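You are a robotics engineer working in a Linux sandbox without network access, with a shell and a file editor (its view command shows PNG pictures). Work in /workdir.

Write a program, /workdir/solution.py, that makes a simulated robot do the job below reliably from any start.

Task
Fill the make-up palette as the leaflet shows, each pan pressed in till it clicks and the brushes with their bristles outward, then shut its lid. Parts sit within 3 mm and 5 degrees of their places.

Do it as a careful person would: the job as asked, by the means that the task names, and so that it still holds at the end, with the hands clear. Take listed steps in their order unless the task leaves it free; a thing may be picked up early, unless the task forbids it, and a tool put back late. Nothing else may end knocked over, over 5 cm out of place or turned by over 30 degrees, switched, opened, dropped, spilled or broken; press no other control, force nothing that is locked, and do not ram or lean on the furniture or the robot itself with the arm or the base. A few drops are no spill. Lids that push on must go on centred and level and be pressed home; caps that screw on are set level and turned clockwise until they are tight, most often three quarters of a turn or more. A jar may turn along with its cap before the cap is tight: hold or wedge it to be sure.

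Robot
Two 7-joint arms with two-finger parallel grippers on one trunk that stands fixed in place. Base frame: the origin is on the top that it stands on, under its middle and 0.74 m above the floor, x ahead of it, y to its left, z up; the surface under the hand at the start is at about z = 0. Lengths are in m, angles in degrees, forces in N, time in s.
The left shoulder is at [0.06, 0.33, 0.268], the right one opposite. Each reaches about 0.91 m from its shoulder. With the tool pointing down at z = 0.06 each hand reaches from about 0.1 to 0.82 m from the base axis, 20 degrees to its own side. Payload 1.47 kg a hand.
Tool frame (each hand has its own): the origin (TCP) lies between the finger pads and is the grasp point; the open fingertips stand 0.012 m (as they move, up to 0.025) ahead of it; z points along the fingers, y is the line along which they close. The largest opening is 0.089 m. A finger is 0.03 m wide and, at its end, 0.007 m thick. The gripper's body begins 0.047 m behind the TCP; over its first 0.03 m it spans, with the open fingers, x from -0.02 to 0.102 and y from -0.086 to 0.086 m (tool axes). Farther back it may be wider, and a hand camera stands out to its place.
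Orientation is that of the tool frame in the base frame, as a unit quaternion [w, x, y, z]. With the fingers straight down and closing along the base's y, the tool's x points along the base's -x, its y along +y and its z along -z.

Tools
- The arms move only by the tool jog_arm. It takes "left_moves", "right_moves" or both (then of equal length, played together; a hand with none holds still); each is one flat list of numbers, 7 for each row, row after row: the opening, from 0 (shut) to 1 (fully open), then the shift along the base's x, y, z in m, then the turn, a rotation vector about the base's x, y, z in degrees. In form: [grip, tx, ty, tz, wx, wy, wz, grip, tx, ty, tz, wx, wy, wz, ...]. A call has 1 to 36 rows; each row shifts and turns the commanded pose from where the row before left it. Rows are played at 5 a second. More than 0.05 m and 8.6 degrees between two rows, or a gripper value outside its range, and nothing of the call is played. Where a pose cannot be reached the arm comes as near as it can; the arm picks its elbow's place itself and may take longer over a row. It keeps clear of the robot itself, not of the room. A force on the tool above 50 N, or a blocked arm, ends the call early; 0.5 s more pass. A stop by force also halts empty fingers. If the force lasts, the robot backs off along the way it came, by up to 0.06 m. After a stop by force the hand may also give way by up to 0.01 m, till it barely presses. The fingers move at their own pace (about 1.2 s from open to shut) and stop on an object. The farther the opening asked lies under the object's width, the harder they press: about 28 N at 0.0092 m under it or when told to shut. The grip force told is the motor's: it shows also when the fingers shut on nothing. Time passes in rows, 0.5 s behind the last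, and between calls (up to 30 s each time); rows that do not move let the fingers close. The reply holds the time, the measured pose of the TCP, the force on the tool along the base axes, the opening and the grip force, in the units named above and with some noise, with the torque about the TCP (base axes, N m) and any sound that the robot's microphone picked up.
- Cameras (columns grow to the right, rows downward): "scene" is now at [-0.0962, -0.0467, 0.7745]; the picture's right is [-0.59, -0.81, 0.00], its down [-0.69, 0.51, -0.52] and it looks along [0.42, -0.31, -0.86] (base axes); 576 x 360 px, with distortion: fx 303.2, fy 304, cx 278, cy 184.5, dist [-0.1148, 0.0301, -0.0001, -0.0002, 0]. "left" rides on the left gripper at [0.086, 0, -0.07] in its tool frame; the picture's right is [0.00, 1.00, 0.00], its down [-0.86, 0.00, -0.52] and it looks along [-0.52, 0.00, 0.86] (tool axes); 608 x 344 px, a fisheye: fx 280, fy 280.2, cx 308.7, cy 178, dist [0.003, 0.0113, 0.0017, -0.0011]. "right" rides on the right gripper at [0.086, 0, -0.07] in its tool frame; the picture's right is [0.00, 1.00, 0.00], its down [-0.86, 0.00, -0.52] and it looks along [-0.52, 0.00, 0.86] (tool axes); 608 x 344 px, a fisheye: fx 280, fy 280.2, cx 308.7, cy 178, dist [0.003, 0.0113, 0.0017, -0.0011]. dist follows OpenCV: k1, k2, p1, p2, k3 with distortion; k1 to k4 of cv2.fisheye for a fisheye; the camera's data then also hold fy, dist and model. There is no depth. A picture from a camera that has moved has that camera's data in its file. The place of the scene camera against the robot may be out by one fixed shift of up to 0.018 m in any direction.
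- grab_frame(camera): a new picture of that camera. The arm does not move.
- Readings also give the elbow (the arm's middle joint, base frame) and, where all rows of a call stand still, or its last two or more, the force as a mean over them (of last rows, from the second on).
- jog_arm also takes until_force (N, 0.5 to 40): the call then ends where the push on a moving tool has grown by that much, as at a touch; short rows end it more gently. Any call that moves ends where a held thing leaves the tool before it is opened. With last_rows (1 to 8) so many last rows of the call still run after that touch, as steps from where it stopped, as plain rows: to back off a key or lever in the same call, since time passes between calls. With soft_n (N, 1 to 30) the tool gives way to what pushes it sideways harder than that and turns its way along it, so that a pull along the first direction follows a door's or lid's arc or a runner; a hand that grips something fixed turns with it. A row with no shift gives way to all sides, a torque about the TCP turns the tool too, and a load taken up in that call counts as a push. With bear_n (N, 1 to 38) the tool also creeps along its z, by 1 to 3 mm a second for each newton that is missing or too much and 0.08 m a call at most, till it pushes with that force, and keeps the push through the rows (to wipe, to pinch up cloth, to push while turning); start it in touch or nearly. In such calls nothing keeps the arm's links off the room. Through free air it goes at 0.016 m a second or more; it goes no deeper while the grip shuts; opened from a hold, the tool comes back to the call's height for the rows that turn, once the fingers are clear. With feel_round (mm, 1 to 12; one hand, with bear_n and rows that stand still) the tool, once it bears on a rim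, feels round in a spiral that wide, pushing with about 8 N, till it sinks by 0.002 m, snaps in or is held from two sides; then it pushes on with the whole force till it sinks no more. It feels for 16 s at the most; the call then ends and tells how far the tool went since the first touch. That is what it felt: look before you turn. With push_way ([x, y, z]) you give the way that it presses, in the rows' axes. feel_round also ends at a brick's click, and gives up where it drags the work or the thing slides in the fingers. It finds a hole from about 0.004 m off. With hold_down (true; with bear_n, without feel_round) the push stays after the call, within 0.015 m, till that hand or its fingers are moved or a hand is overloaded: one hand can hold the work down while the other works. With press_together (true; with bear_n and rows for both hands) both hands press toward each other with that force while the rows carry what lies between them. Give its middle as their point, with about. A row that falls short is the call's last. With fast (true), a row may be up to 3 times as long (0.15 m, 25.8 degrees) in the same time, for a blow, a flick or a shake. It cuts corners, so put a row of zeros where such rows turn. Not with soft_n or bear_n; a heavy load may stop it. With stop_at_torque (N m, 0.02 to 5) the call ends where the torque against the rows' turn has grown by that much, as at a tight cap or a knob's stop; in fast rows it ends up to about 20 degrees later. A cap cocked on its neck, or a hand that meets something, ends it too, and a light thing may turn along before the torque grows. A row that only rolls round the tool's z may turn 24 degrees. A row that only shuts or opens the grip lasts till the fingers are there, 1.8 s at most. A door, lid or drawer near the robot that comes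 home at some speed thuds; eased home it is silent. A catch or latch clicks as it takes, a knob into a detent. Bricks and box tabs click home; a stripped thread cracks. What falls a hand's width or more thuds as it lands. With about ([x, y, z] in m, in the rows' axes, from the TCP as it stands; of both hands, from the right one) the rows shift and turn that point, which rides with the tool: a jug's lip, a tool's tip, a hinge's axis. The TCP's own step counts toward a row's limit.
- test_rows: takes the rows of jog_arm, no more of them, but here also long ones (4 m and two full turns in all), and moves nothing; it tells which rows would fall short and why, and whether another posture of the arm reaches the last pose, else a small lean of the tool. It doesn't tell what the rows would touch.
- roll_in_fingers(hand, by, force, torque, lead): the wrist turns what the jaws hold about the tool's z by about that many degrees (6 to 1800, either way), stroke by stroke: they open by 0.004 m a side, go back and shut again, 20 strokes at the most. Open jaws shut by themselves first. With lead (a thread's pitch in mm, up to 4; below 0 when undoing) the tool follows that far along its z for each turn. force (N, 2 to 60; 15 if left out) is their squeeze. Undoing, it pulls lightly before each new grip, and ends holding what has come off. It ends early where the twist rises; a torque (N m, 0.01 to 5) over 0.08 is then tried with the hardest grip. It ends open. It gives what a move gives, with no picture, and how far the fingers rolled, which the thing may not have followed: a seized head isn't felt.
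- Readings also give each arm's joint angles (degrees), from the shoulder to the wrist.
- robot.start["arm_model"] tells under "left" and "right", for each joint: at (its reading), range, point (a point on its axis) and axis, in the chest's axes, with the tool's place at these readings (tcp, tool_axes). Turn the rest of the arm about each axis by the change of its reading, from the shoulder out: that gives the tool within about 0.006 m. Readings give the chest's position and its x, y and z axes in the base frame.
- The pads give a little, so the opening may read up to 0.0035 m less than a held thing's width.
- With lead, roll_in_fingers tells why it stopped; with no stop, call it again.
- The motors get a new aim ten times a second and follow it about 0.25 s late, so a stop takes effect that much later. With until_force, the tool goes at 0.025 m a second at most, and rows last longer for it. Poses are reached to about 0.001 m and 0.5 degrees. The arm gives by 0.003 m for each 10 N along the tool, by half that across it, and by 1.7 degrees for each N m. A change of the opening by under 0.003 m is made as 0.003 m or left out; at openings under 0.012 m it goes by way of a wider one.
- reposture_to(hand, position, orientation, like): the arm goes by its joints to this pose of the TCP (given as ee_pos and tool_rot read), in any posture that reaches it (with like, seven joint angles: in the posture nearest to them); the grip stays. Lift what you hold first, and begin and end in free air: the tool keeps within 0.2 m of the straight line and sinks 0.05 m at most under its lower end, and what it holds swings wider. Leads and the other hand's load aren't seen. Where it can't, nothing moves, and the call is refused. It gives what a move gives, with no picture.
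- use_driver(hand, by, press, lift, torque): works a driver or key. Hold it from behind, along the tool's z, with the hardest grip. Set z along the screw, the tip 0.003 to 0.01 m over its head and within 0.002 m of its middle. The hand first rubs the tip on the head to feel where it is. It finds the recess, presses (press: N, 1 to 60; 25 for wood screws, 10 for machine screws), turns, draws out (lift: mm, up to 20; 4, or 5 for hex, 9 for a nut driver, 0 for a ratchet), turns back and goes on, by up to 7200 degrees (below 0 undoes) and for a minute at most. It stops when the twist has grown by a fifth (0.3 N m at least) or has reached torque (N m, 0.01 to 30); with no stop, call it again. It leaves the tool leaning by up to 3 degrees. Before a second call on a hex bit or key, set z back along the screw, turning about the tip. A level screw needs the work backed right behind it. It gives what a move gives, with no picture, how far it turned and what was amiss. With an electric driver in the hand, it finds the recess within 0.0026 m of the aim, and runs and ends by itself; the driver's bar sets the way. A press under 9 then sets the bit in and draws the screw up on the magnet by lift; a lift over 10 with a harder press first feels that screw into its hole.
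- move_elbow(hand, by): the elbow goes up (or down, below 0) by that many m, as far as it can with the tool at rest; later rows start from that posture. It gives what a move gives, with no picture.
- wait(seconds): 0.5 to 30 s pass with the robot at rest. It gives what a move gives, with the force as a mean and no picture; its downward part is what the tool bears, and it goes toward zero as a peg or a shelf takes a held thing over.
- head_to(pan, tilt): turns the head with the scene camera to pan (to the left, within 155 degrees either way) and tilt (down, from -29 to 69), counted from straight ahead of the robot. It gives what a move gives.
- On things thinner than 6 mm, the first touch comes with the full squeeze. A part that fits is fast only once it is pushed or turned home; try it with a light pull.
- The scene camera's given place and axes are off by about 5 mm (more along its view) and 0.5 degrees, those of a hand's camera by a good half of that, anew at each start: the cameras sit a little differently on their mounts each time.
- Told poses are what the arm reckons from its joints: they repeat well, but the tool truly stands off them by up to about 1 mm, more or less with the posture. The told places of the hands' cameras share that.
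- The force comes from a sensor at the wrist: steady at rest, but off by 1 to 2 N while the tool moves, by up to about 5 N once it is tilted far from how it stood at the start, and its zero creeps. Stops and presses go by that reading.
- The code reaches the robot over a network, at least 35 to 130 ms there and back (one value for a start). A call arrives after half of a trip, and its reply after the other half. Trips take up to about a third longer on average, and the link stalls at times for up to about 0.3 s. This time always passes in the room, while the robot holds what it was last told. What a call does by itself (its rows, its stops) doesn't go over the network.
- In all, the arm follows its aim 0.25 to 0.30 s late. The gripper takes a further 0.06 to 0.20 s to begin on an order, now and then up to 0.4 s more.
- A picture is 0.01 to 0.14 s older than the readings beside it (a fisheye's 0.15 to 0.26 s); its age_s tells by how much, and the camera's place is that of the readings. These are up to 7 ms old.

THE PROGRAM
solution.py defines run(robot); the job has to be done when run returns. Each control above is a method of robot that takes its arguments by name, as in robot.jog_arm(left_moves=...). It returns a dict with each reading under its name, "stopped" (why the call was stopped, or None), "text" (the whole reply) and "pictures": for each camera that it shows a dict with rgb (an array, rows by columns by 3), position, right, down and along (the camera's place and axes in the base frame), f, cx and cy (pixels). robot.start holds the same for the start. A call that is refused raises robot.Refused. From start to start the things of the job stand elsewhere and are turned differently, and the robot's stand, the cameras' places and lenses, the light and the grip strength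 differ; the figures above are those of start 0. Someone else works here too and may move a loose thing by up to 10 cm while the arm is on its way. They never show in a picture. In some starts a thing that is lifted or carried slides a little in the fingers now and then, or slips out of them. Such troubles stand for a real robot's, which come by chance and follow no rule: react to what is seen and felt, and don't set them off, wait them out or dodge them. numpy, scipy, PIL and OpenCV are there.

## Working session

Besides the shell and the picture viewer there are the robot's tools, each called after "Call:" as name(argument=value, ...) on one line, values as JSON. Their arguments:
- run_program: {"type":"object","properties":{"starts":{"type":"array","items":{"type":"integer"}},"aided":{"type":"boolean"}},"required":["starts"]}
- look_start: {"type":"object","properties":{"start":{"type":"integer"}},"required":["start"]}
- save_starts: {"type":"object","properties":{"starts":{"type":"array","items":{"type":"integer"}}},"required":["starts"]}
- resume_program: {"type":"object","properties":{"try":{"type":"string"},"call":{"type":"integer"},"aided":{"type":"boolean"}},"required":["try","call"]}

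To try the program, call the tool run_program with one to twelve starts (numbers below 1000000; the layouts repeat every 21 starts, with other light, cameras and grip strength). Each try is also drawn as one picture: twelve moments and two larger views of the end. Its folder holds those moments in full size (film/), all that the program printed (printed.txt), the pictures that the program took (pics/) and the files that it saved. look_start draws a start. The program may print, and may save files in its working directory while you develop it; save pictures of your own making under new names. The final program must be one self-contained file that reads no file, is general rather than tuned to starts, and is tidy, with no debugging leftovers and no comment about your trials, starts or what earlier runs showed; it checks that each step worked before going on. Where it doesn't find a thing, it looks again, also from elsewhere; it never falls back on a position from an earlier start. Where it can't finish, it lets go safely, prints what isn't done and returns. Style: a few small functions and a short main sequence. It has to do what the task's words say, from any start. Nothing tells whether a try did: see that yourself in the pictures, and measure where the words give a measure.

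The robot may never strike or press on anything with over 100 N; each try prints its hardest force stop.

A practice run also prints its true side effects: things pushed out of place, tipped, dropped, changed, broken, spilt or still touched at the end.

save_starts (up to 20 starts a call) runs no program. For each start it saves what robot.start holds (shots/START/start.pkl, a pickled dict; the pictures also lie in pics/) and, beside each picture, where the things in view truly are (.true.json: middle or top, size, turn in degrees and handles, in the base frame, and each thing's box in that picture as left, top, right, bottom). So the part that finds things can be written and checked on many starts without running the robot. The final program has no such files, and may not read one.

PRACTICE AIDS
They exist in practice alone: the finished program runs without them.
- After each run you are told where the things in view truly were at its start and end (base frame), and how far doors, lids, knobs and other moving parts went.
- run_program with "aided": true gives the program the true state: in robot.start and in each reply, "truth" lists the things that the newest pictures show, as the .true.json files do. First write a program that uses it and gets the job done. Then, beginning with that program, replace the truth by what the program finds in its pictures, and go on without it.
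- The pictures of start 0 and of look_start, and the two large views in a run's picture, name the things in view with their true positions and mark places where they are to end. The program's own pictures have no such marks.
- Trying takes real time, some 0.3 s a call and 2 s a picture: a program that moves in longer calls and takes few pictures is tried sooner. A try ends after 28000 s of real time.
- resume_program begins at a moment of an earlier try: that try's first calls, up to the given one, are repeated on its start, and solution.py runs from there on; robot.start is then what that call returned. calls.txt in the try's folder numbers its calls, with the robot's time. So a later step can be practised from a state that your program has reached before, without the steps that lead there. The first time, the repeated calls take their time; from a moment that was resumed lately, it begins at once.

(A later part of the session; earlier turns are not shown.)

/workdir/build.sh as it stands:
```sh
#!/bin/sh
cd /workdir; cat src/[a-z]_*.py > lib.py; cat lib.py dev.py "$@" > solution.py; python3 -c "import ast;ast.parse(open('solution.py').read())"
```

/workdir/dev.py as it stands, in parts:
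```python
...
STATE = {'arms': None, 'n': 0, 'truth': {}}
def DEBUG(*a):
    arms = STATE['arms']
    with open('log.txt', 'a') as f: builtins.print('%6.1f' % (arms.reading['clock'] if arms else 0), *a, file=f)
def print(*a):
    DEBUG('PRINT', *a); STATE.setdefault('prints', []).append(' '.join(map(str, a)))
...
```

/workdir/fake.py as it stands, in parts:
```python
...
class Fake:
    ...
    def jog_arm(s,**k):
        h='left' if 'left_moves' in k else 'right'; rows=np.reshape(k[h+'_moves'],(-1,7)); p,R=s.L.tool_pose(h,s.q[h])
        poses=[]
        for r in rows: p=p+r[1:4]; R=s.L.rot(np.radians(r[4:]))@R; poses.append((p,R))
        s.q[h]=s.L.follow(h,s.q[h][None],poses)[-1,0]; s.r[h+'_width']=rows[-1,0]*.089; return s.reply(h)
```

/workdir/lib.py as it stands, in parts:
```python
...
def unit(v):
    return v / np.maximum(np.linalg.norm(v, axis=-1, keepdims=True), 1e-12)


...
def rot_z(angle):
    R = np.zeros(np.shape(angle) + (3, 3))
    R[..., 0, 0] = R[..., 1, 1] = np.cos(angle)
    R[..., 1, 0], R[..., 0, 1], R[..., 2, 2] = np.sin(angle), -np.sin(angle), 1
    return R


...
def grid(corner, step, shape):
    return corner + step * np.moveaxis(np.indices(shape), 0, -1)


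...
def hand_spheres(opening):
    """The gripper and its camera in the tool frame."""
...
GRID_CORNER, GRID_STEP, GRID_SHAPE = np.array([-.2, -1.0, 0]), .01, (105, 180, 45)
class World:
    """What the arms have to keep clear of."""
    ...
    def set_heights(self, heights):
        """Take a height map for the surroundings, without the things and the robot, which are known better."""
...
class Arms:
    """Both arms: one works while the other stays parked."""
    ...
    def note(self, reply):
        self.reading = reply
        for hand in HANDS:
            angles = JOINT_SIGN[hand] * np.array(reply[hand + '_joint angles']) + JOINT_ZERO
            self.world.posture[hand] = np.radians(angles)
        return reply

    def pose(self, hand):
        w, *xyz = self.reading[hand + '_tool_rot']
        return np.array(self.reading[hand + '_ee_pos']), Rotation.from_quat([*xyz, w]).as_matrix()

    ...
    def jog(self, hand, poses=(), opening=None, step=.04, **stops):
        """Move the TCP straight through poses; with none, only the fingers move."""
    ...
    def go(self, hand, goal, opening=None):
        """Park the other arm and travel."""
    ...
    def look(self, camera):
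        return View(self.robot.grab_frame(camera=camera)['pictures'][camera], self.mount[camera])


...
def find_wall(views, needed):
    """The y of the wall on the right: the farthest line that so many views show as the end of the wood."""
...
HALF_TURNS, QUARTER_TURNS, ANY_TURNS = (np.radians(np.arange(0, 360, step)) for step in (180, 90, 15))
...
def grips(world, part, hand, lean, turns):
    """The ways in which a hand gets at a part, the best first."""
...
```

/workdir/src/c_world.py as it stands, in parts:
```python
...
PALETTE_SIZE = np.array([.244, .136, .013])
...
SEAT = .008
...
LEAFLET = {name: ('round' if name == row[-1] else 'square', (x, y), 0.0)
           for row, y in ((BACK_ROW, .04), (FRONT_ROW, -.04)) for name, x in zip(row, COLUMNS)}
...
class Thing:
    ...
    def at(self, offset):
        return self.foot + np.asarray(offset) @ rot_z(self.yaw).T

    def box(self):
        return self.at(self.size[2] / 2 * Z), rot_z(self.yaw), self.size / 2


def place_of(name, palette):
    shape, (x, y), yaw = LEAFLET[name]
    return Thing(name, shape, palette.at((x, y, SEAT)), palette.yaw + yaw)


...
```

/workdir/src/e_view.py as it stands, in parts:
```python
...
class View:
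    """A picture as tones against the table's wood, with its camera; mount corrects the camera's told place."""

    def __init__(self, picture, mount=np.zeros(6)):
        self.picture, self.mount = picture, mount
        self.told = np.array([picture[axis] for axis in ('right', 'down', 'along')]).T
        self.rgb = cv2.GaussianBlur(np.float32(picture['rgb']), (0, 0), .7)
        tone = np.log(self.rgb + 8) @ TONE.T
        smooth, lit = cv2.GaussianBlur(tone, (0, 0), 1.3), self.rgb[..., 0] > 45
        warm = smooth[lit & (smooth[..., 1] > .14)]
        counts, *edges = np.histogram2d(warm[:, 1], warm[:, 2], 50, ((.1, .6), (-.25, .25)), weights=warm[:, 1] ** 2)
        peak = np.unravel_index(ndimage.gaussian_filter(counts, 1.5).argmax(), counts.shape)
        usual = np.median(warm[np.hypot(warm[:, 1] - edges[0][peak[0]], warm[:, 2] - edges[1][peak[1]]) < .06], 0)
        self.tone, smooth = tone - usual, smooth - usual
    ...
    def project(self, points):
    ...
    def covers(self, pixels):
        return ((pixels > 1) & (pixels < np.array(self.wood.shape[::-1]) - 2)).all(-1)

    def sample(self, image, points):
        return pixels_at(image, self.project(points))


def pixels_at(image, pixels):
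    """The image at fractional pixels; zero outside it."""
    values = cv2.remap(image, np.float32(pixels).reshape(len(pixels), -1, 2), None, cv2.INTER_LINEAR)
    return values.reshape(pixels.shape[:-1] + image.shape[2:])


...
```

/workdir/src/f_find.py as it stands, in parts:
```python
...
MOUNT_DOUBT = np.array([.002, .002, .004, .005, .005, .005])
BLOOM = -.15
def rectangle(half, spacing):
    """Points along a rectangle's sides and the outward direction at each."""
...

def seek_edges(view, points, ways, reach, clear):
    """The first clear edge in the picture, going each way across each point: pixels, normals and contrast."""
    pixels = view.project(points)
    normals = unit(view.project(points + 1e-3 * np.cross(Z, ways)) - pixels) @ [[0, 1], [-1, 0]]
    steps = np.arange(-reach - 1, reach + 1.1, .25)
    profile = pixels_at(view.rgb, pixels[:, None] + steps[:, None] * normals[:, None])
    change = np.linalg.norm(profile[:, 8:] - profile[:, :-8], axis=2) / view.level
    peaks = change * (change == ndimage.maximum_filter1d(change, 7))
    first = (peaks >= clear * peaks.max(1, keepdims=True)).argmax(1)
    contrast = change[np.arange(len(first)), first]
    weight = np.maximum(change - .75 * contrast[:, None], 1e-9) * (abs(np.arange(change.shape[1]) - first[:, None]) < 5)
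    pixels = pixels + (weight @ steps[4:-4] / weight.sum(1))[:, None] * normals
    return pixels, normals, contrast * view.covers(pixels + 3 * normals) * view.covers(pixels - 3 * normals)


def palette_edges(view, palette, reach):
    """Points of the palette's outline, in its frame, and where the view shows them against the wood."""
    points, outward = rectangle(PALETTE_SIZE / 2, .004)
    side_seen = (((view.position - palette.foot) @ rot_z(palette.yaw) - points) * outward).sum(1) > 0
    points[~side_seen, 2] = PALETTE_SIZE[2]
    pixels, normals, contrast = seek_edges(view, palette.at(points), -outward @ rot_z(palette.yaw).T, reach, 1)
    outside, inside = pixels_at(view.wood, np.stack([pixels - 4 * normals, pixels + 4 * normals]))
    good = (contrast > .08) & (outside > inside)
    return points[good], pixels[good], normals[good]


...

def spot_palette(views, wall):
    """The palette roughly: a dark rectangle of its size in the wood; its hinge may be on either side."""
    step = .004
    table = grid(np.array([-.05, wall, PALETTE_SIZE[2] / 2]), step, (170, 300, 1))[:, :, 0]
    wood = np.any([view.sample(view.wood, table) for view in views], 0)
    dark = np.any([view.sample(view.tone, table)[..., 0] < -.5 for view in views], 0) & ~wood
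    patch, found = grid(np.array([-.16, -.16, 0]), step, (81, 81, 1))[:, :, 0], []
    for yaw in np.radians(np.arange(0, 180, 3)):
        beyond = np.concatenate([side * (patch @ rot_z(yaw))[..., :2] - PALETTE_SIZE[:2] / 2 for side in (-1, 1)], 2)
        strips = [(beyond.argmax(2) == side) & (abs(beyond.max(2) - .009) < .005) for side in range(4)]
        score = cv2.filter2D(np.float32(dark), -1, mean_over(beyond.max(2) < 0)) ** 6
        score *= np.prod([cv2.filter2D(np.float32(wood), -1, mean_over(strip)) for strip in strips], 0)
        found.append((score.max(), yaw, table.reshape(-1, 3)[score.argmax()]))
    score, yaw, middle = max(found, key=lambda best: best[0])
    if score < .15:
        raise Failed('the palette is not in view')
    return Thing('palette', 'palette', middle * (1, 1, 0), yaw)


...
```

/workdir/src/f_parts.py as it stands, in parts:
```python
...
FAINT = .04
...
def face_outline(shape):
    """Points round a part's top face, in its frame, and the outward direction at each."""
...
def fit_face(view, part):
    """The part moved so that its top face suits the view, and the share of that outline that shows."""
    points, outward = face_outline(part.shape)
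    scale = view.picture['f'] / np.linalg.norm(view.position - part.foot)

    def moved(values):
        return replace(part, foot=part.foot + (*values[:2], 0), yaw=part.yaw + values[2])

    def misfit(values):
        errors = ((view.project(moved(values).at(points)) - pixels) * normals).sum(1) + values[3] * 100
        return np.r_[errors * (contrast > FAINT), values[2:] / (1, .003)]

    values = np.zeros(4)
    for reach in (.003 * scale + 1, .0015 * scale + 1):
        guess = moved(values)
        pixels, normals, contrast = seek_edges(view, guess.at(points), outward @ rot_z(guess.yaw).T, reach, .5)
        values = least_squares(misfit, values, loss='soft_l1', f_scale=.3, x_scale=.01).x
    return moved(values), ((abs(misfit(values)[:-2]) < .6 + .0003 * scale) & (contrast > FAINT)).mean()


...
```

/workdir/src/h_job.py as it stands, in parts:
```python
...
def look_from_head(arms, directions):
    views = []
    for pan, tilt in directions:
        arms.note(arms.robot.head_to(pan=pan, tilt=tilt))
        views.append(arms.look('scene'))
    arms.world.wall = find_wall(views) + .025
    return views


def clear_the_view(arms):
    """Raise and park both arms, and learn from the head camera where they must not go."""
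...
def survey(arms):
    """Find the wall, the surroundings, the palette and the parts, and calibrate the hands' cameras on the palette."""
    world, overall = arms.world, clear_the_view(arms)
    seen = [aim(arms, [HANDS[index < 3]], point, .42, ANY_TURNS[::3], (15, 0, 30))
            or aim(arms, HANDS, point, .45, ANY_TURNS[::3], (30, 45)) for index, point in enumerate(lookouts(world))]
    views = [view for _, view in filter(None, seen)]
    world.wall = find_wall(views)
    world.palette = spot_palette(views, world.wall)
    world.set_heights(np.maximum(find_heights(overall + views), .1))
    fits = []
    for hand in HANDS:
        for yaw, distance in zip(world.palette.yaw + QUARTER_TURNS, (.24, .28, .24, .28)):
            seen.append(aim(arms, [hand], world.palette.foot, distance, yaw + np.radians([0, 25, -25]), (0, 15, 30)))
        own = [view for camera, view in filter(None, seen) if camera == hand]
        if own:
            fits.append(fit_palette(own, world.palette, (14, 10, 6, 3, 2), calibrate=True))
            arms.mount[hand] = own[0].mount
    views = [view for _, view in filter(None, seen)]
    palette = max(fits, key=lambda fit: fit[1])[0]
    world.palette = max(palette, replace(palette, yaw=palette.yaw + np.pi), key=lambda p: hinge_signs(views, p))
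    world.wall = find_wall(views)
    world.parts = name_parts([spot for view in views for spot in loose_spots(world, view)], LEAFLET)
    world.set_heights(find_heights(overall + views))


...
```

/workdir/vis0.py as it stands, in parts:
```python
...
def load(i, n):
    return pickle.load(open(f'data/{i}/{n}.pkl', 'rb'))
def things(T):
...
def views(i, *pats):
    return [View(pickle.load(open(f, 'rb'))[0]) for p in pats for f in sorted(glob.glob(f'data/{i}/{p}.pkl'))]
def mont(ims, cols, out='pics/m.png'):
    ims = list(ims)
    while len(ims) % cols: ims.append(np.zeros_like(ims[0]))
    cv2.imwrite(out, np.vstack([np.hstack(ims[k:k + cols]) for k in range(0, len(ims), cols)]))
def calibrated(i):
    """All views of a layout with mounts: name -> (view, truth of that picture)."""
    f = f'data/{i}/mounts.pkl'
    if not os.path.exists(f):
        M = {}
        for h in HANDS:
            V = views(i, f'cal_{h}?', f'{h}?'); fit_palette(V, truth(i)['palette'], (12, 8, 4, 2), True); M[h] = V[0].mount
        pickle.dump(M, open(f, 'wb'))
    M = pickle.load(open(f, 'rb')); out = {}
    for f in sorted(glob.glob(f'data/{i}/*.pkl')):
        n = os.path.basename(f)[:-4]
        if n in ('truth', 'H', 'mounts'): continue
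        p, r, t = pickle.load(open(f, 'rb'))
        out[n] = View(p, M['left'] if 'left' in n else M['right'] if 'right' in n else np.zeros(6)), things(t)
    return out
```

View /workdir/pics/m.png

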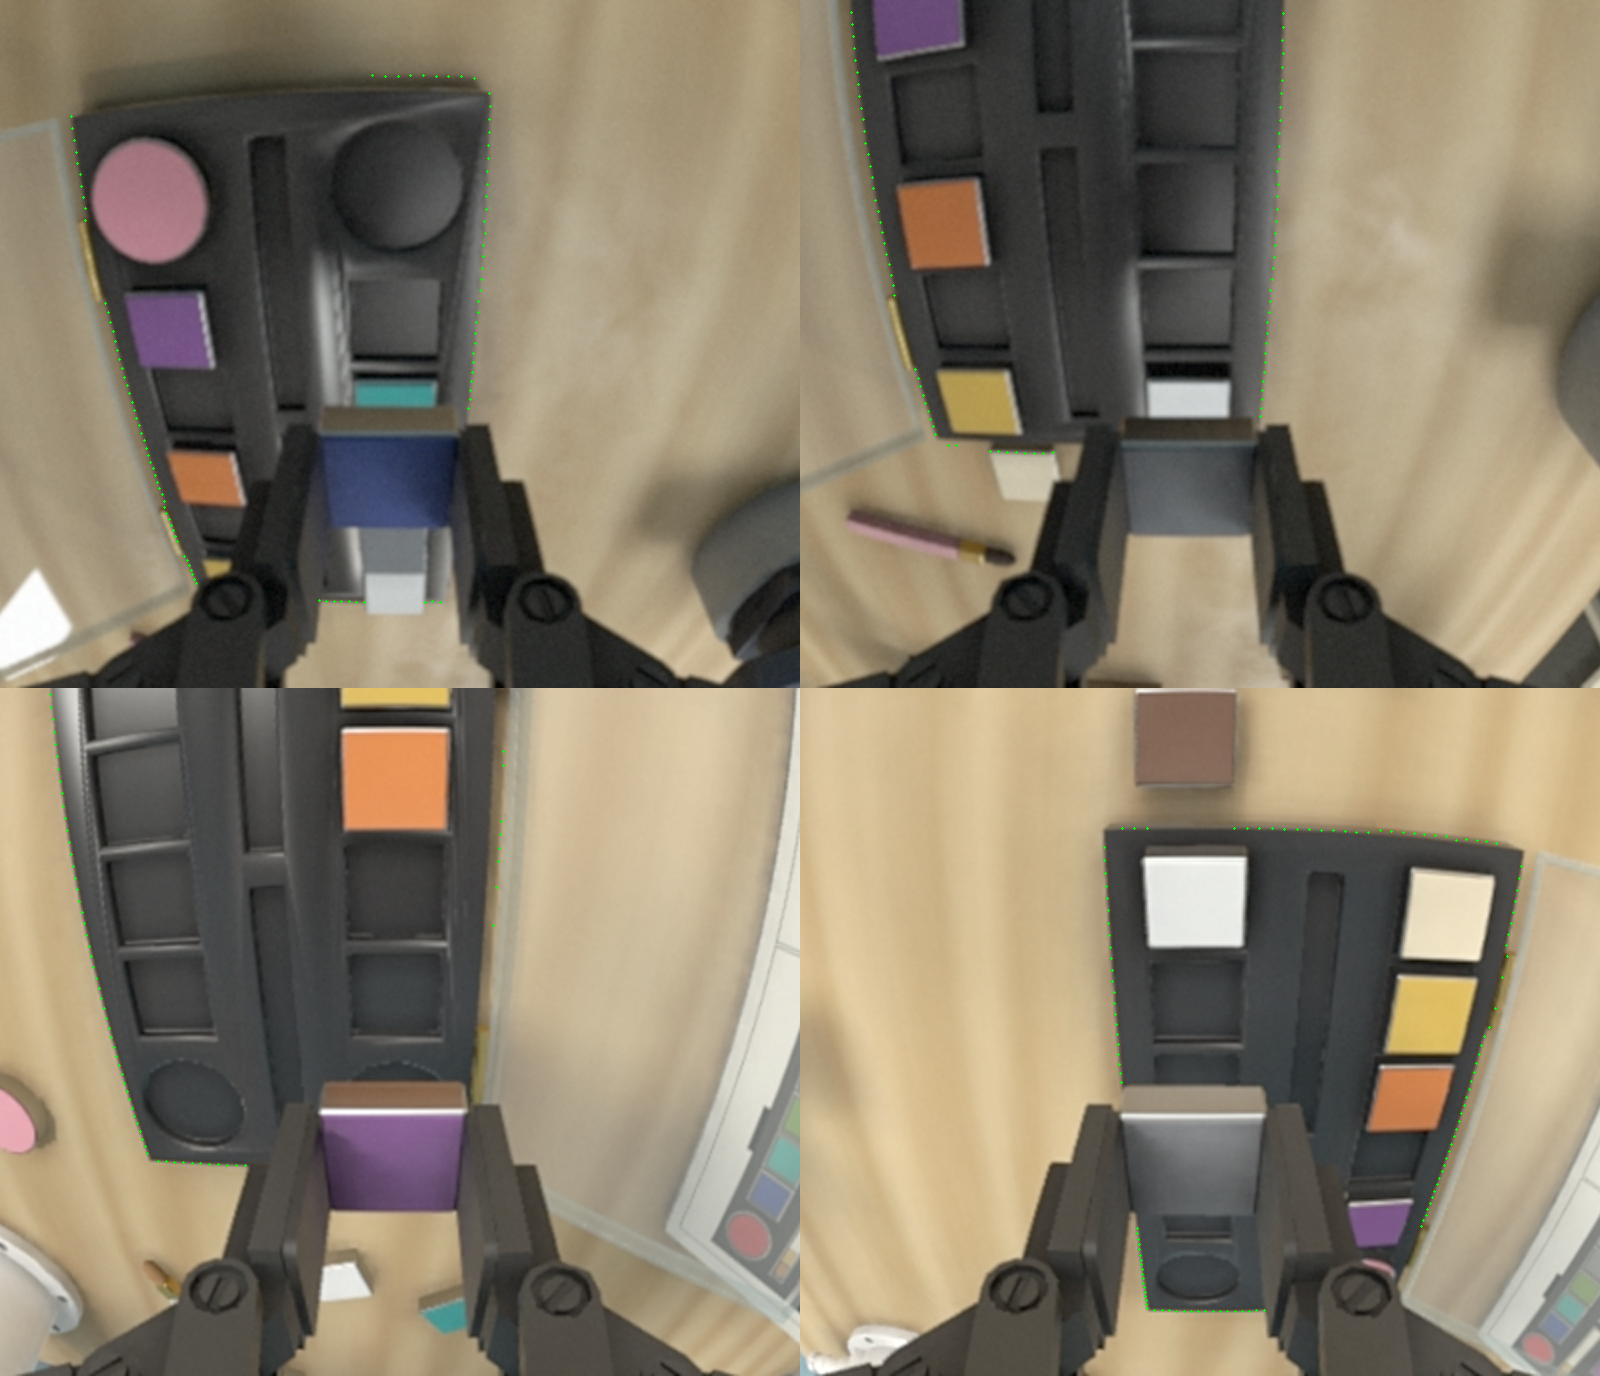

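```bash
cd /workdir; python3 - <<'E'
def sub(f,a,b):
    s=open(f).read(); assert s.count(a)==1,(f,a,s.count(a)); open(f,'w').write(s.replace(a,b))
sub('src/e_view.py','''    """A picture as tones against the table's wood, with its camera; mount corrects the camera's told place."""

    def __init__(self, picture, mount=np.zeros(6)):
        self.picture, self.mount = picture, mount
''','''    """A picture as tones against the table's wood; mount corrects its camera's place, screens are spheres before it."""

    def __init__(self, picture, mount=np.zeros(6), screens=()):
        self.picture, self.mount, self.screens = picture, mount, list(screens)
''')
sub('src/e_view.py','''    def sample(self, image, points):''','''    def hides(self, points, screens=()):
        """Which points lie behind the gripper, or behind further spheres."""
        spheres = np.reshape([*self.screens, *screens], (-1, 4))
        centres = spheres[:, :3] - self.position
        along = unit(points - self.position) @ centres.T
        return (((centres ** 2).sum(1) - along ** 2 < (1.25 * spheres[:, 3] + .002) ** 2) & (along > 0)).any(1)

    def sample(self, image, points):''')
s=open('src/f_find.py').read()
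a=s.index('def palette_edges'); b=s.index('def spot_palette')
s=s[:a]+'''def soften(errors, scale):
    """Errors for a fit in which the far-off ones count little."""
    return scale * np.arcsinh(errors / scale)


def palette_edges(view, palette, fitted, reach):
    """Points of the deck's outline and of the fitted parts in the palette's frame, and where the view shows them."""
    points, outward = rectangle(PALETTE_SIZE / 2, .003)
    points[:, 2] = PALETTE_SIZE[2]
    to_camera = (view.position - palette.foot) @ rot_z(palette.yaw) - points
    screens = [sphere for name in fitted for sphere in place_of(name, palette).spheres()]
    seen = ((to_camera * outward).sum(1) < .4 * to_camera[:, 2]) & ~view.hides(palette.at(points), screens)
    lines = [(points[seen], outward[seen], .3)]
    for name in fitted:
        place = place_of(name, replace(palette, foot=np.zeros(3), yaw=0))
        points, outward = face_outline(place.shape)
        seen = ~view.hides(palette.at(place.at(points)))
        lines.append((place.at(points)[seen], outward[seen] @ rot_z(place.yaw).T, .5))
    points, outward, clear = (np.concatenate(column) for column in zip(*((p, o, [c] * len(p)) for p, o, c in lines)))
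    pixels, normals, contrast = seek_edges(view, palette.at(points), outward @ rot_z(palette.yaw).T, reach, clear[:, None])
    return [values[contrast > FAINT] for values in (points, outward, pixels, normals)]


def fit_palette(views, palette, fitted=(), reaches=(.006, .003, .0015), calibrate=False):
    """The palette's pose that suits its edges in the views, and the share of them that agree, in the worse direction.

    With calibrate, the views, all of one camera, get that camera's true mount. Without, the height is left a
    little free, which takes up what is amiss in the camera's."""
    def moved(values):
        return replace(palette, foot=np.r_[values[:2], 0 if calibrate else values[3]], yaw=values[2])

    def errors(values):
        for view in views * calibrate:
            view.mount = values[3:]
        return np.concatenate([((view.project(moved(values).at(points)) - pixels) * normals).sum(1) - BLOOM
                               for view, (points, _, pixels, normals) in zip(views, edges)])

    values = np.r_[palette.foot[:2], palette.yaw, views[0].mount if calibrate else 0]
    for reach in reaches:
        edges = [palette_edges(view, moved(values), fitted, reach) for view in views]
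        values = least_squares(lambda v: np.r_[soften(errors(v), 150 * reach), v[3:] / (MOUNT_DOUBT if calibrate else .001)],
                               values, x_scale=.01).x
    agree, ways = abs(errors(values)) < .7, abs(np.concatenate([outward for _, outward, _, _ in edges])[:, :2])
    return moved(values), (agree @ ways / (ways.sum(0) + 8)).min()


'''+s[b:]
a=s.index('def seek_edges'); b=s.index('def soften')
s=s[:a]+'''def seek_edges(view, points, ways, reach, clear):
    """The first clear edge in the picture, going each way across each point: pixels, normals and contrast."""
    pixels = view.project(points)
    normals = unit(view.project(points + 1e-3 * np.cross(Z, ways)) - pixels) @ [[0, 1], [-1, 0]]
    spans = ((view.project(points + reach * ways) - pixels) * normals).sum(1, keepdims=True) + 1
    steps = np.arange(-1, 1.001, .25 / np.ceil(spans.max() + 1)) * np.ceil(spans.max() + 1)
    profile = pixels_at(view.rgb, pixels[:, None] + steps[:, None] * normals[:, None])
    change = np.linalg.norm(profile[:, 8:] - profile[:, :-8], axis=2) / view.level
    peaks = change * (change == ndimage.maximum_filter1d(change, 7)) * (abs(steps[4:-4]) < spans - .25)
    first = (peaks >= clear * peaks.max(1, keepdims=True)).argmax(1)
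    contrast = peaks[np.arange(len(first)), first]
    weight = np.maximum(change - .75 * contrast[:, None], 1e-9) * (abs(np.arange(change.shape[1]) - first[:, None]) < 5)
    pixels = pixels + (weight @ steps[4:-4] / weight.sum(1))[:, None] * normals
    return pixels, normals, contrast * view.covers(pixels + 3 * normals) * view.covers(pixels - 3 * normals)


'''+s[b:]
open('src/f_find.py','w').write(s)
sub('src/f_parts.py',"for reach in (.003 * scale + 1, .0015 * scale + 1):","for reach in (.003, .0015):")
sub('src/f_parts.py',"""        return np.r_[errors * (contrast > FAINT), values[2:] / (1, .003)]""","""        return np.r_[soften(errors, .5) * (contrast > FAINT), values[2:] / (1, .003)]""")
sub('src/f_parts.py',"least_squares(misfit, values, loss='soft_l1', f_scale=.3, x_scale=.01)","least_squares(misfit, values, x_scale=.01)")
sub('src/f_parts.py',"< .6 + .0003 * scale)","< soften(.6 + .0003 * scale, .5))")
sub('src/c_world.py','''    def box(self):
''','''    def spheres(self):
        length, width, height = self.size
        return [(*self.at((x, 0, height / 2)), width / 2)
                for x in np.linspace(-1, 1, round(length / width)) * (length - width) / 2]

    def box(self):
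''')
E
./build.sh; cat >> vis0.py <<'E'
def tool(r,h):
    w,*xyz=r[h+'_tool_rot']; return np.array(r[h+'_ee_pos']),Rotation.from_quat([*xyz,w]).as_matrix()
def shot(f,mount=None):
    """view with screens, readings, raw truth, world dict, hand"""
    p,r,t,*w=pickle.load(open(f,'rb')); w=w[0] if w else {}; h='left' if 'left' in os.path.basename(f) else 'right'; P,R=tool(r,h)
    g=hand_spheres(r[h+'_width']); S=list(np.c_[P+g[:,:3]@R.T,g[:,3]])
    if r[h+'_gripper_force']>5:
        for x in things(t).values():
            if x.shape!='palette' and np.linalg.norm(x.foot-P)<.06: S+=x.spheres()
    return View(p,w.get('mount',np.zeros(6)) if mount is None else mount,S),r,t,w,h
def seated(t):
    T=things(t); out=[]
    for x in t:
        k=x['name'].split()[0]; k=k+' brush' if x['name'].endswith('eye brush') else k
        if k in T and k in LEAFLET and abs(x['foot_top_z'][0]-.008)<1e-4 and x['tilt']==0:
            out.append(min(LEAFLET,key=lambda n:np.linalg.norm(place_of(n,T['palette']).foot-T[k].foot)))
    return out
E
cat > t29.py <<'E'
from vis0 import *
import sys
rows=[]; rng=np.random.default_rng(0)
for f in sorted(glob.glob(sys.argv[1])):
    v,r,t,w,h=shot(f); P,R=tool(r,h); T=things(t)
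    if 'palette' not in T: continue
    g=T['palette']; g=replace(g,foot=g.foot+(*rng.uniform(-.003,.003,2),0)); S=seated(t)
    pal,out=fit_palette([v],g); pal2,out2=fit_palette([v],g,S)
    A=np.c_[unit(R[:,0]*(1,1,0)),R[:,1],Z]; res=[]
    for name in S:
        pl=place_of(name,pal); o=(pl.foot-P)@A
        if -.012<o[0]<.06 and pl.shape!='brush':
            part,share=fit_face(v,replace(pl,foot=pl.foot*(1,1,0)+SEAT*Z))
            if share>.7: res.append((part.foot-pl.foot)@A*1e3)
    u=((P-pal.foot)@rot_z(pal.yaw))[0]*np.sign(A[:,0]@rot_z(pal.yaw)[:,0])
    rows.append((f,u,out,out2,pal.foot[2],pal2.foot[2],res,(pal.foot-T['palette'].foot)@A,(pal2.foot-T['palette'].foot)@A))
last=None
for f,u,out,out2,z,z2,res,e,e2 in rows:
    key=(f[5:16],f[-9:],round(u,2))
    if key!=last and (len(sys.argv)>2 or min(out,out2)<.5 or abs(e[0])>.002 or abs(e2[0])>.002 or len(res) and abs(np.mean(res,0)[:2]).max()>1): print(f[14:20],f[-8:-4],'u%4d'%(u*1e3),'out %.2f %.2f'%(out,out2),np.round(e*1e3,1),np.round(e2*1e3,1),np.round(np.mean(res,0)[:2],1) if res else '')
    last=key
A=np.array([r for row in rows for r in row[6]]); print(len(rows),len(A),A.mean(0),A.std(0))
for k in (7,8): A=np.array([row[k] for row in rows if row[3]>.3])*1e3; print(len(A),A.mean(0),A.std(0))
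E
python3 t29.py 'runs/020_start*/p*_insert_*.pkl'
```

```text
0/p022 ight u  95 out 0.81 0.81 [ 2.9  0.4 -0.6] [ 2.9  0.4 -0.6] 
0/p023 ight u 120 out 0.75 0.75 [-2.5  0.8 -0.6] [-2.5  0.8 -0.6] 
0/p027 ight u  92 out 0.66 0.66 [ 3.2  0.9 -0.7] [ 3.2  0.9 -0.7] 
0/p034 left u -71 out 0.52 0.52 [ 9.5 -1.9 -0.4] [ 9.5 -1.9 -0.4] 
0/p035 left u -61 out 0.50 0.50 [ 5.7 -0.7 -0.6] [ 5.7 -0.7 -0.6] 
0/p047 ight u  -8 out 0.20 0.20 [-1.4  0.7 -0.3] [-1.4  0.7 -0.3] 
0/p053 ight u -94 out 0.23 0.63 [-0.7  3.4 -2.5] [-2.6  0.8 -0.8] 
2/p030 ight u 125 out 0.73 0.73 [-2.2  1.  -0.6] [-2.2  1.  -0.6] 
2/p032 left u -16 out 0.38 0.81 [-6.7 -0.9 -0.6] [ 1.  -1.1 -0.8] 
2/p044 ight u -43 out 0.65 0.41 [ 0.2  0.1 -0.7] [ 1.3  0.  -0.6] 
2/p048 left u 103 out 0.71 0.57 [-0.  -0.9 -0.3] [ 0.9 -0.9 -0.1] [1.6 0. ]
2/p049 left u 107 out 0.70 0.56 [ 0.2 -0.2 -0.8] [ 1.1 -0.2 -0.6] [ 1.9 -0.2]
2/p052 left u -70 out 0.46 0.70 [ 5.3 -1.7  0.3] [ 1.2 -1.7  0.3] [-4.1  0.6]
2/p053 left u -53 out 0.55 0.66 [ 2.4 -1.3  0.2] [-1.  -1.3  0.3] [-3.2  0.6]
2/p058 left u -68 out 0.38 0.56 [ 4.4 -1.2  0.1] [ 0.2 -1.2  0.2] [-4.   0.5]
2/p059 left u -59 out 0.46 0.71 [ 3.7 -1.3  0.1] [-0.  -1.3  0.2] [-3.5  0.6]
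2/p060 left u -54 out 0.46 0.65 [ 3.9 -2.1 -0.5] [ 0.3 -2.  -0.5] [-3.   0.9]
2/p065 left u -69 out 0.50 0.70 [ 5.1 -1.8  0.2] [ 0.8 -1.8  0.2] [-4.2  0.5]
2/p071 left u -65 out 0.48 0.51 [ 4.6 -1.5 -0.6] [ 0.8 -1.4 -0.5] [-3.7  1. ]
2/p084 left u -69 out 0.48 0.71 [ 4.5 -2.1  0.3] [-0.  -2.1  0.3] [-4.1  0.5]
2/p091 left u -67 out 0.50 0.70 [ 5.  -2.1  0.3] [ 0.9 -2.1  0.3] [-3.9  0.6]
2/p095 ight u  42 out 0.73 0.67 [ 2.3  0.6 -1.4] [ 2.4  0.5 -1.4] [ 1. -1.]
2/p096 ight u  83 out 0.27 0.70 [ 0.8  1.2 -0.2] [ 2.3  1.  -0.2] [ 2.5 -0.4]
2/p100 ight u  14 out 0.56 0.69 [-8.7 -2.2  0. ] [ 1.3 -2.2  0.1] 
2/p101 ight u  21 out 0.24 0.68 [-8.7 -1.9 -0.5] [ 1.1 -2.2 -0. ] 
2/p103 left u  54 out 0.13 0.54 [-9.5 -5.5 -3.6] [ 0.2 -1.9  0. ] 
2/p105 left u  59 out 0.24 0.58 [-9.3 -4.6 -3.4] [ 0.2 -1.6  0.3] 
2/p109 left u  51 out 0.41 0.62 [-0.9 -4.7 -3.7] [-0.2 -2.1 -0.7] [1.3 2.7]
2/p151 left u  95 out 0.38 0.46 [-1.6 -5.7 -2.2] [-1.1 -3.  -1. ] [0.8 2.3]
2/p153 left u  97 out 0.62 0.70 [-1.5 -1.8 -1.1] [-0.2 -1.5 -0.5] [1.9 0.9]
2/p158 left u -54 out 0.41 0.51 [-0.5 -1.7  0. ] [ 0.4 -1.7  0.1] [0.7 0.3]
2/p160 left u -56 out 0.71 0.70 [ 0.5 -1.7 -0.6] [ 1.2 -1.7 -0.3] [1.2 0.3]
7/p027 left u  68 out 0.84 0.68 [-0.4 -0.2 -0.3] [-0.3 -0.2 -0.3] [ 1.1 -0. ]
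7/p033 ight u   3 out 0.56 0.52 [-0.2  0.5 -0.5] [ 0.2  0.6 -0.4] [1.3 0.1]
7/p069 left u 104 out 0.70 0.61 [ 0.3  0.7 -0. ] [0.9 0.7 0.1] [ 1.  -0.1]
7/p071 left u 103 out 0.68 0.56 [-0.5  0.9 -0.1] [ 0.4  0.8 -0. ] [ 1.6 -0.2]
7/p081 ight u -37 out 0.50 0.65 [-1.3 -0.4 -0.5] [-0.4 -0.4 -0.6] [1.4 0.8]
7/p083 left u -12 out 0.25 0.61 [ 4.1  1.1 -0.6] [ 0.1  1.  -0.7] [-3.4 -0.5]
7/p084 left u   8 out 0.43 0.66 [ 0.7  0.3 -0.3] [ 0.9  0.2 -0.2] [ 0.7 -0.4]
7/p085 left u  -1 out 0.33 0.60 [-0.7  0.2  0.1] [-0.   0.1  0.2] [ 1.  -0.3]
7/p088 left u -12 out 0.08 0.61 [4.4 0.7 0.2] [-0.2  0.5  0.3] 
7/p093 left u -11 out 0.17 0.60 [4.4 0.5 1. ] [-0.1  0.4  1.1] [1.1 0. ]
7/p094 left u   6 out 0.38 0.61 [-0.4  1.1  0.6] [0.3 1.  0.6] [ 0.9 -0.3]
7/p098 left u  -5 out 0.38 0.61 [-0.2  0.2  0.5] [0.3 0.1 0.5] [ 0.5 -0.3]
7/p099 left u   5 out 0.20 0.60 [-1.   0.7  0.7] [-0.2  0.6  0.7] [ 0.5 -0.2]
7/p101 left u -47 out 0.33 0.73 [4.4 0.7 0.8] [0.5 0.6 0.9] [-3.9 -0.3]
7/p102 left u -36 out 0.33 0.49 [3.6 0.6 1.1] [-0.2  0.5  1.1] [-3.7 -0.1]
7/p106 left u -46 out 0.33 0.71 [ 4.9 -0.1  0.4] [ 0.8 -0.2  0.5] [-4.  -0.5]
7/p107 left u -36 out 0.33 0.60 [3.2 0.5 0.6] [-0.2  0.3  0.8] [-3.4 -0.4]
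7/p111 left u -49 out 0.31 0.57 [3.9 0.5 0.5] [-0.3  0.4  0.6] [-4.  -0.5]
7/p112 left u -40 out 0.31 0.56 [4.1 0.5 0.5] [-0.   0.4  0.5] [-3.9 -0.4]
7/p116 ight u -60 out 0.62 0.68 [ 4.  -0.5 -1. ] [-0.1 -0.6 -1.2] [-2.5  0.1]
7/p124 left u -60 out 0.74 0.66 [ 0.6 -0.4 -0.9] [ 0.9 -0.5 -0.8] [ 1.  -0.6]
7/p125 left u -66 out 0.35 0.65 [6.3 1.2 0.6] [-0.6  1.1  0.6] [-2.3 -0.2]
7/p134 left u -54 out 0.69 0.62 [-0.6  0.2  0.2] [0.1 0.1 0.3] [ 1.2 -0.3]
7/p135 left u -60 out 0.72 0.66 [-0.2  0.3 -0.6] [ 0.1  0.3 -0.6] [ 1.2 -0.6]
7/p141 left u -66 out 0.29 0.66 [ 6.6  0.3 -0. ] [-0.1  0.3  0. ] [-1.7 -0.3]
7/p144 left u -55 out 0.70 0.55 [-0.4  0.2 -0. ] [0.1 0.1 0.1] [ 1.3 -0.4]
142 106 [-0.28474871  0.19054469  0.35694803] [1.9688348  0.84853889 1.05116132]
139 [ 0.45462871 -0.47981973 -0.4447926 ] [3.11152666 1.74015148 1.05925527]
139 [ 0.3004395  -0.29043356 -0.10809768] [1.33091476 1.193083   0.52191076]
```

```bash
cd /workdir; cat > t31.py <<'E'
from vis0 import *
import sys,collections
rng=np.random.default_rng(0); E=collections.defaultdict(list); H=collections.defaultdict(list)
def one(v,P,R,T,key):
    A=np.c_[unit(R[:,0]*(1,1,0)),R[:,1],Z]
    for n,x in T.items():
        o=(x.foot-P)@A
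        if n!='palette' and abs(o[0])<.06 and abs(o[1])<.03 and x.foot[2]<.001 and o[2]<-.08:
            part,share=fit_face(v,replace(x,foot=x.foot+(*rng.uniform(-.001,.001,2),0)))
            e=[*((part.foot-x.foot)@A*1e3)[:2],np.degrees(part.yaw-x.yaw),share]; E[n].append(e); H[key].append(e)
for f in sorted(glob.glob('runs/020_start*/p*_sight_*.pkl')):
    v,r,t,w,h=shot(f); one(v,*tool(r,h),things(t),f[5:16]+h)
for i in range(20):
    M=pickle.load(open(f'data/{i}/mounts.pkl','rb'))
    for f in sorted(glob.glob(f'data/{i}/part_*.pkl')):
        h='left' if 'left' in f else 'right'; v,r,t,w,h=shot(f,M[h]); one(v,*tool(r,h),things(t),str(i)+h)
for n,e in E.items(): print(n,len(e),np.mean(e,0).round(2),np.std(e,0).round(2))
print('means per camera',np.round([np.mean(e,0)[:2] for e in H.values() if len(e)>3],1).T)
print('within camera',np.concatenate([e-np.mean(e,0) for e in H.values() if len(e)>3]).std(0))
E
python3 t31.py
```

```text
champagne 17 [ 0.67 -0.26  0.15  1.  ] [0.78 0.6  0.52 0.  ]
gilt 19 [ 0.79 -0.04  0.39  0.97] [1.57 0.51 0.45 0.06]
copper 16 [ 0.38 -0.27  0.03  0.95] [1.94 0.82 0.96 0.12]
cocoa 24 [ 0.43 -0.29  0.09  0.83] [1.06 1.14 0.8  0.15]
plum 20 [-0.03 -0.1   0.02  0.93] [0.98 1.05 0.51 0.07]
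petal 7 [ 0.56  0.25 -0.37  0.93] [0.9  1.15 0.58 0.12]
frost 11 [ 0.32  0.02 -0.03  1.  ] [0.85 0.65 0.53 0.01]
slate 24 [-0.04 -0.92  0.59  0.85] [0.72 0.94 0.69 0.06]
white brush 20 [ 0.37 -0.48  0.03  0.99] [1.23 0.89 0.23 0.05]
moss 5 [ 0.81  0.   -0.02  0.81] [1.61 1.31 0.56 0.07]
lagoon 18 [0.02 0.16 0.15 0.95] [0.98 0.63 0.48 0.06]
navy 29 [ 0.54 -1.03  0.07  0.97] [1.02 1.22 0.56 0.08]
poppy 9 [ 0.42 -0.14 -0.57  0.94] [1.01 1.34 0.24 0.07]
pink brush 15 [ 0.08  0.05 -0.07  0.98] [1.2  1.03 0.34 0.03]
means per camera [[ 0.1  1.7  1.1  0.5  0.2  0.2  1.9 -1.4  1.4  0.1]
 [ 0.  -0.1 -1.  -1.5  0.2  0.3 -0.4  0.7  0.2  0. ]]
within camera [1.03925514 0.65838476 0.58664219 0.09868469]
```

```bash
cd /workdir; cat > t32.py <<'E'
from vis0 import *
rng=np.random.default_rng(0); L=[]
def one(v,P,R,T,key):
    A=np.c_[unit(R[:,0]*(1,1,0)),R[:,1],Z]
    for n,x in T.items():
        o=(x.foot-P)@A
        if n!='palette' and abs(o[0])<.06 and abs(o[1])<.03 and x.foot[2]<.001 and o[2]<-.08:
            part,share=fit_face(v,replace(x,foot=x.foot+(*rng.uniform(-.001,.001,2),0)))
            e=(part.foot-x.foot)@A*1e3
            if x.shape!='brush': L.append((abs(e[0]),e,share,v,part,x,key,np.degrees(np.arcsin(R[2,0]))))
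for f in sorted(glob.glob('runs/020_start*/p*_sight_*.pkl')):
    v,r,t,w,h=shot(f); one(v,*tool(r,h),things(t),f[14:20])
for i in range(20):
    M=pickle.load(open(f'data/{i}/mounts.pkl','rb'))
    for f in sorted(glob.glob(f'data/{i}/part_*.pkl')):
        h='left' if 'left' in f else 'right'; v,r,t,w,h=shot(f,M[h]); one(v,*tool(r,h),things(t),str(i)+h)
L.sort(key=lambda l:-l[0]); ims=[]
for _,e,share,v,part,x,key,lean in L[:15]:
    c=np.int32(v.project(x.at(.012*Z))); k=4; im=cv2.copyMakeBorder(v.picture['rgb'][...,::-1],60,60,60,60,0)[c[1]+20:c[1]+100,c[0]+20:c[0]+100]
    im=cv2.resize(im,None,fx=k,fy=k,interpolation=cv2.INTER_CUBIC)
    for th,col in ((part,(0,255,0)),(x,(0,0,255))):
        for q in v.project(th.at(face_outline(x.shape)[0][::2])): cv2.circle(im,tuple(np.int32((q-c+40)*k+k/2)),1,col,-1)
    cv2.putText(im,'%s %s %.2f l%d'%(key,e[:2].round(1),share,lean),(3,14),0,.5,(255,255,255),1); ims.append(im)
mont(ims,5)
E
python3 t32.py
```

```text
(no output)
```

View /workdir/pics/m.png

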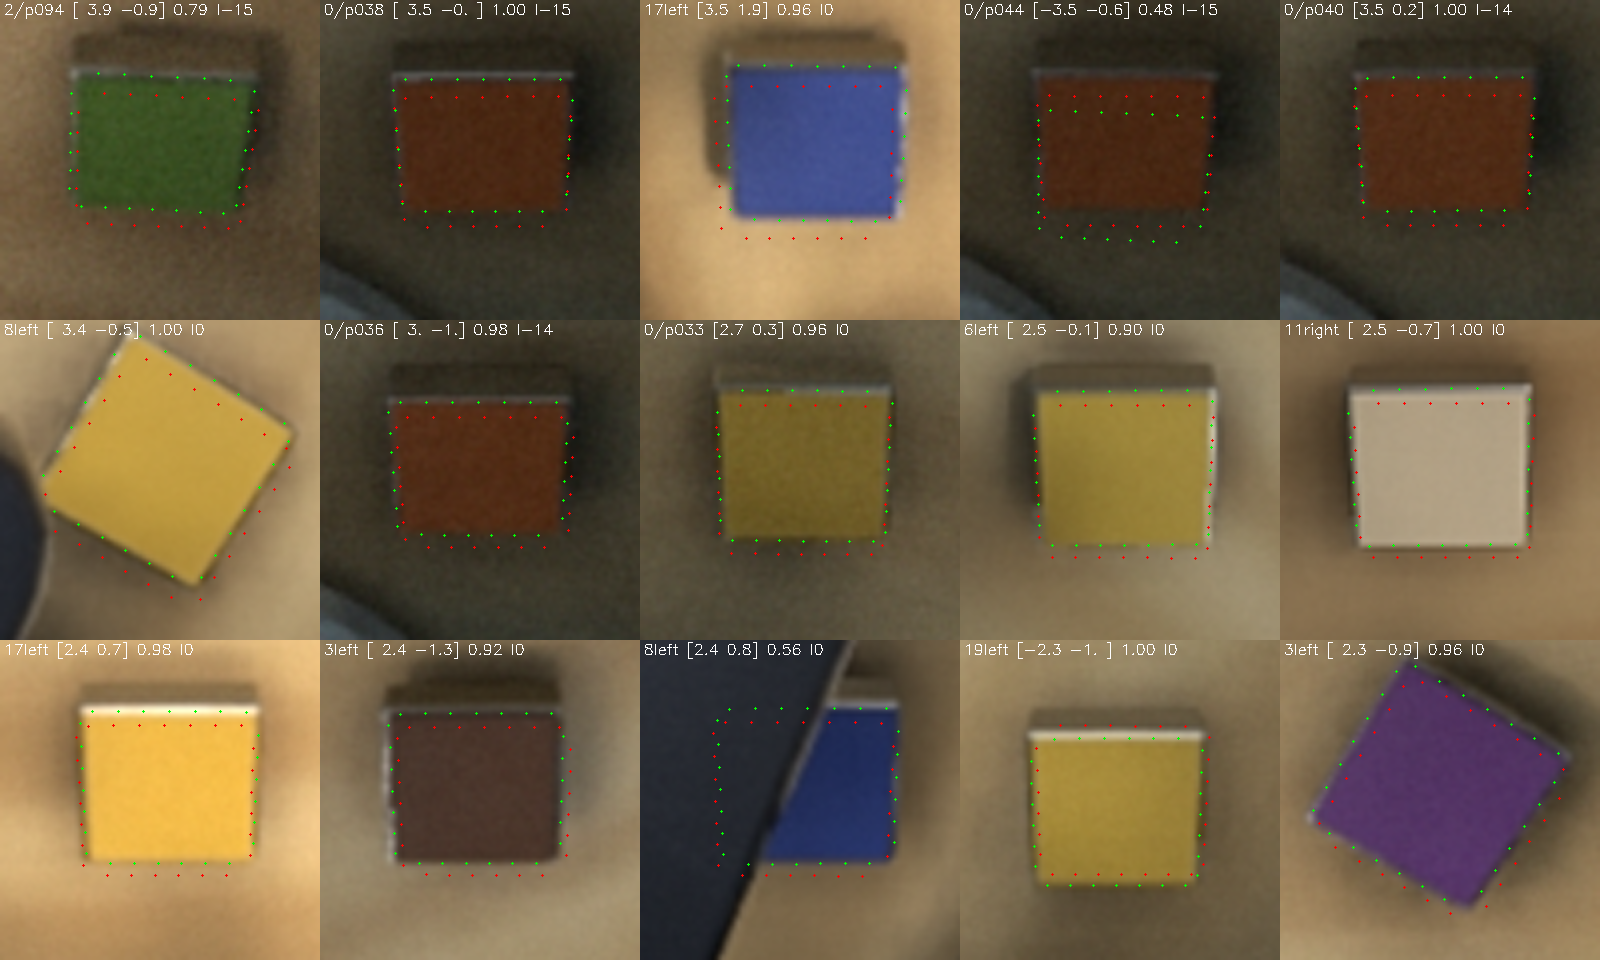

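```bash
cd /workdir; python3 - <<'E'
def sub(f,a,b):
    s=open(f).read(); assert s.count(a)==1,(f,a,s.count(a)); open(f,'w').write(s.replace(a,b))
sub('src/h_job.py',"    arms.world.wall = find_wall(views) + .025","    arms.world.wall = find_wall(views, 2) + .025")
sub('src/h_job.py',"    world.wall = find_wall(views)\n    world.palette = spot","    world.wall = find_wall(views, 2)\n    world.palette = spot")
sub('src/h_job.py',"    world.wall = find_wall(views)\n    world.parts","    world.wall = find_wall(views, 3)\n    world.parts")
sub('src/h_job.py',"fit_palette(own, world.palette, (14, 10, 6, 3, 2), calibrate=True)","fit_palette(own, world.palette, (), (.012, .008, .005, .003, .0015), calibrate=True)")
E
cat > x_settle.py <<'E'

def _run(robot):
    world = World(); arms = Arms(robot, world); clear_the_view(arms)
    T = STATE['all']; world.palette = T['palette']; world.parts = {n: t for n, t in T.items() if n != 'palette'}
    gx, gy = np.moveaxis(grid(GRID_CORNER, GRID_STEP, GRID_SHAPE)[:, :, 0, :2], -1, 0)
    world.set_heights(np.where((gx > .5) | (gy > .05), .27, 0)); world.wall -= .015
    def twice(h, tag):
        a = arms.look(h); r0 = arms.reading; arms.note(robot.wait(seconds=.7)); b = arms.look(h)
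        g = [np.float32(v.picture['rgb'][30:158, 176:432].mean(2)) for v in (a, b)]
        s = cv2.phaseCorrelate(*[cv2.GaussianBlur(x, (0, 0), .7) for x in g], cv2.createHanningWindow((256, 128), cv2.CV_32F))[0]
        w = cv2.findTransformECC(g[0], g[1], np.eye(2, 3, dtype=np.float32), cv2.MOTION_TRANSLATION)[1][:, 2]
        DEBUG('SETTLE', tag, np.round(s, 2), np.round(w, 2), a.picture['age_s'], np.round((b.picture['position'] - a.picture['position']) * 1e3, 1),
              np.round((np.array(arms.reading[h + '_ee_pos']) - r0[h + '_ee_pos']) * 1e3, 1))
    h = 'right'; n = 0
    for name, part in world.parts.items():
        G = grips(world, part, h, 0, QUARTER_TURNS)
        if not G or G[0].cost > 1.6: continue
        arms.go(h, G[0].posture, .04); twice(h, 'hop'); n += 1
        p, R = arms.pose(h); arms.jog(h, [(p + .04 * Z + .02 * X, R)]); twice(h, 'jog')
        if n in (1, 3):
            for d in (.0005, .002, .005, .012):
                p0 = arms.pose(h)[0]; out = []
                for k in range(1, 7):
                    arms.note(robot.jog_arm(right_moves=[.04 / .089, 0, 0, -d, 0, 0, 0])); out.append(np.round((arms.pose(h)[0] - p0 + k * d * Z) * 1e3, 1).tolist())
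                DEBUG('NOISE', d, out); arms.jog(h, [(p + .04 * Z, R)])
        if n == 5: break
E
./build.sh x_settle.py
```

```text
(no output)
```

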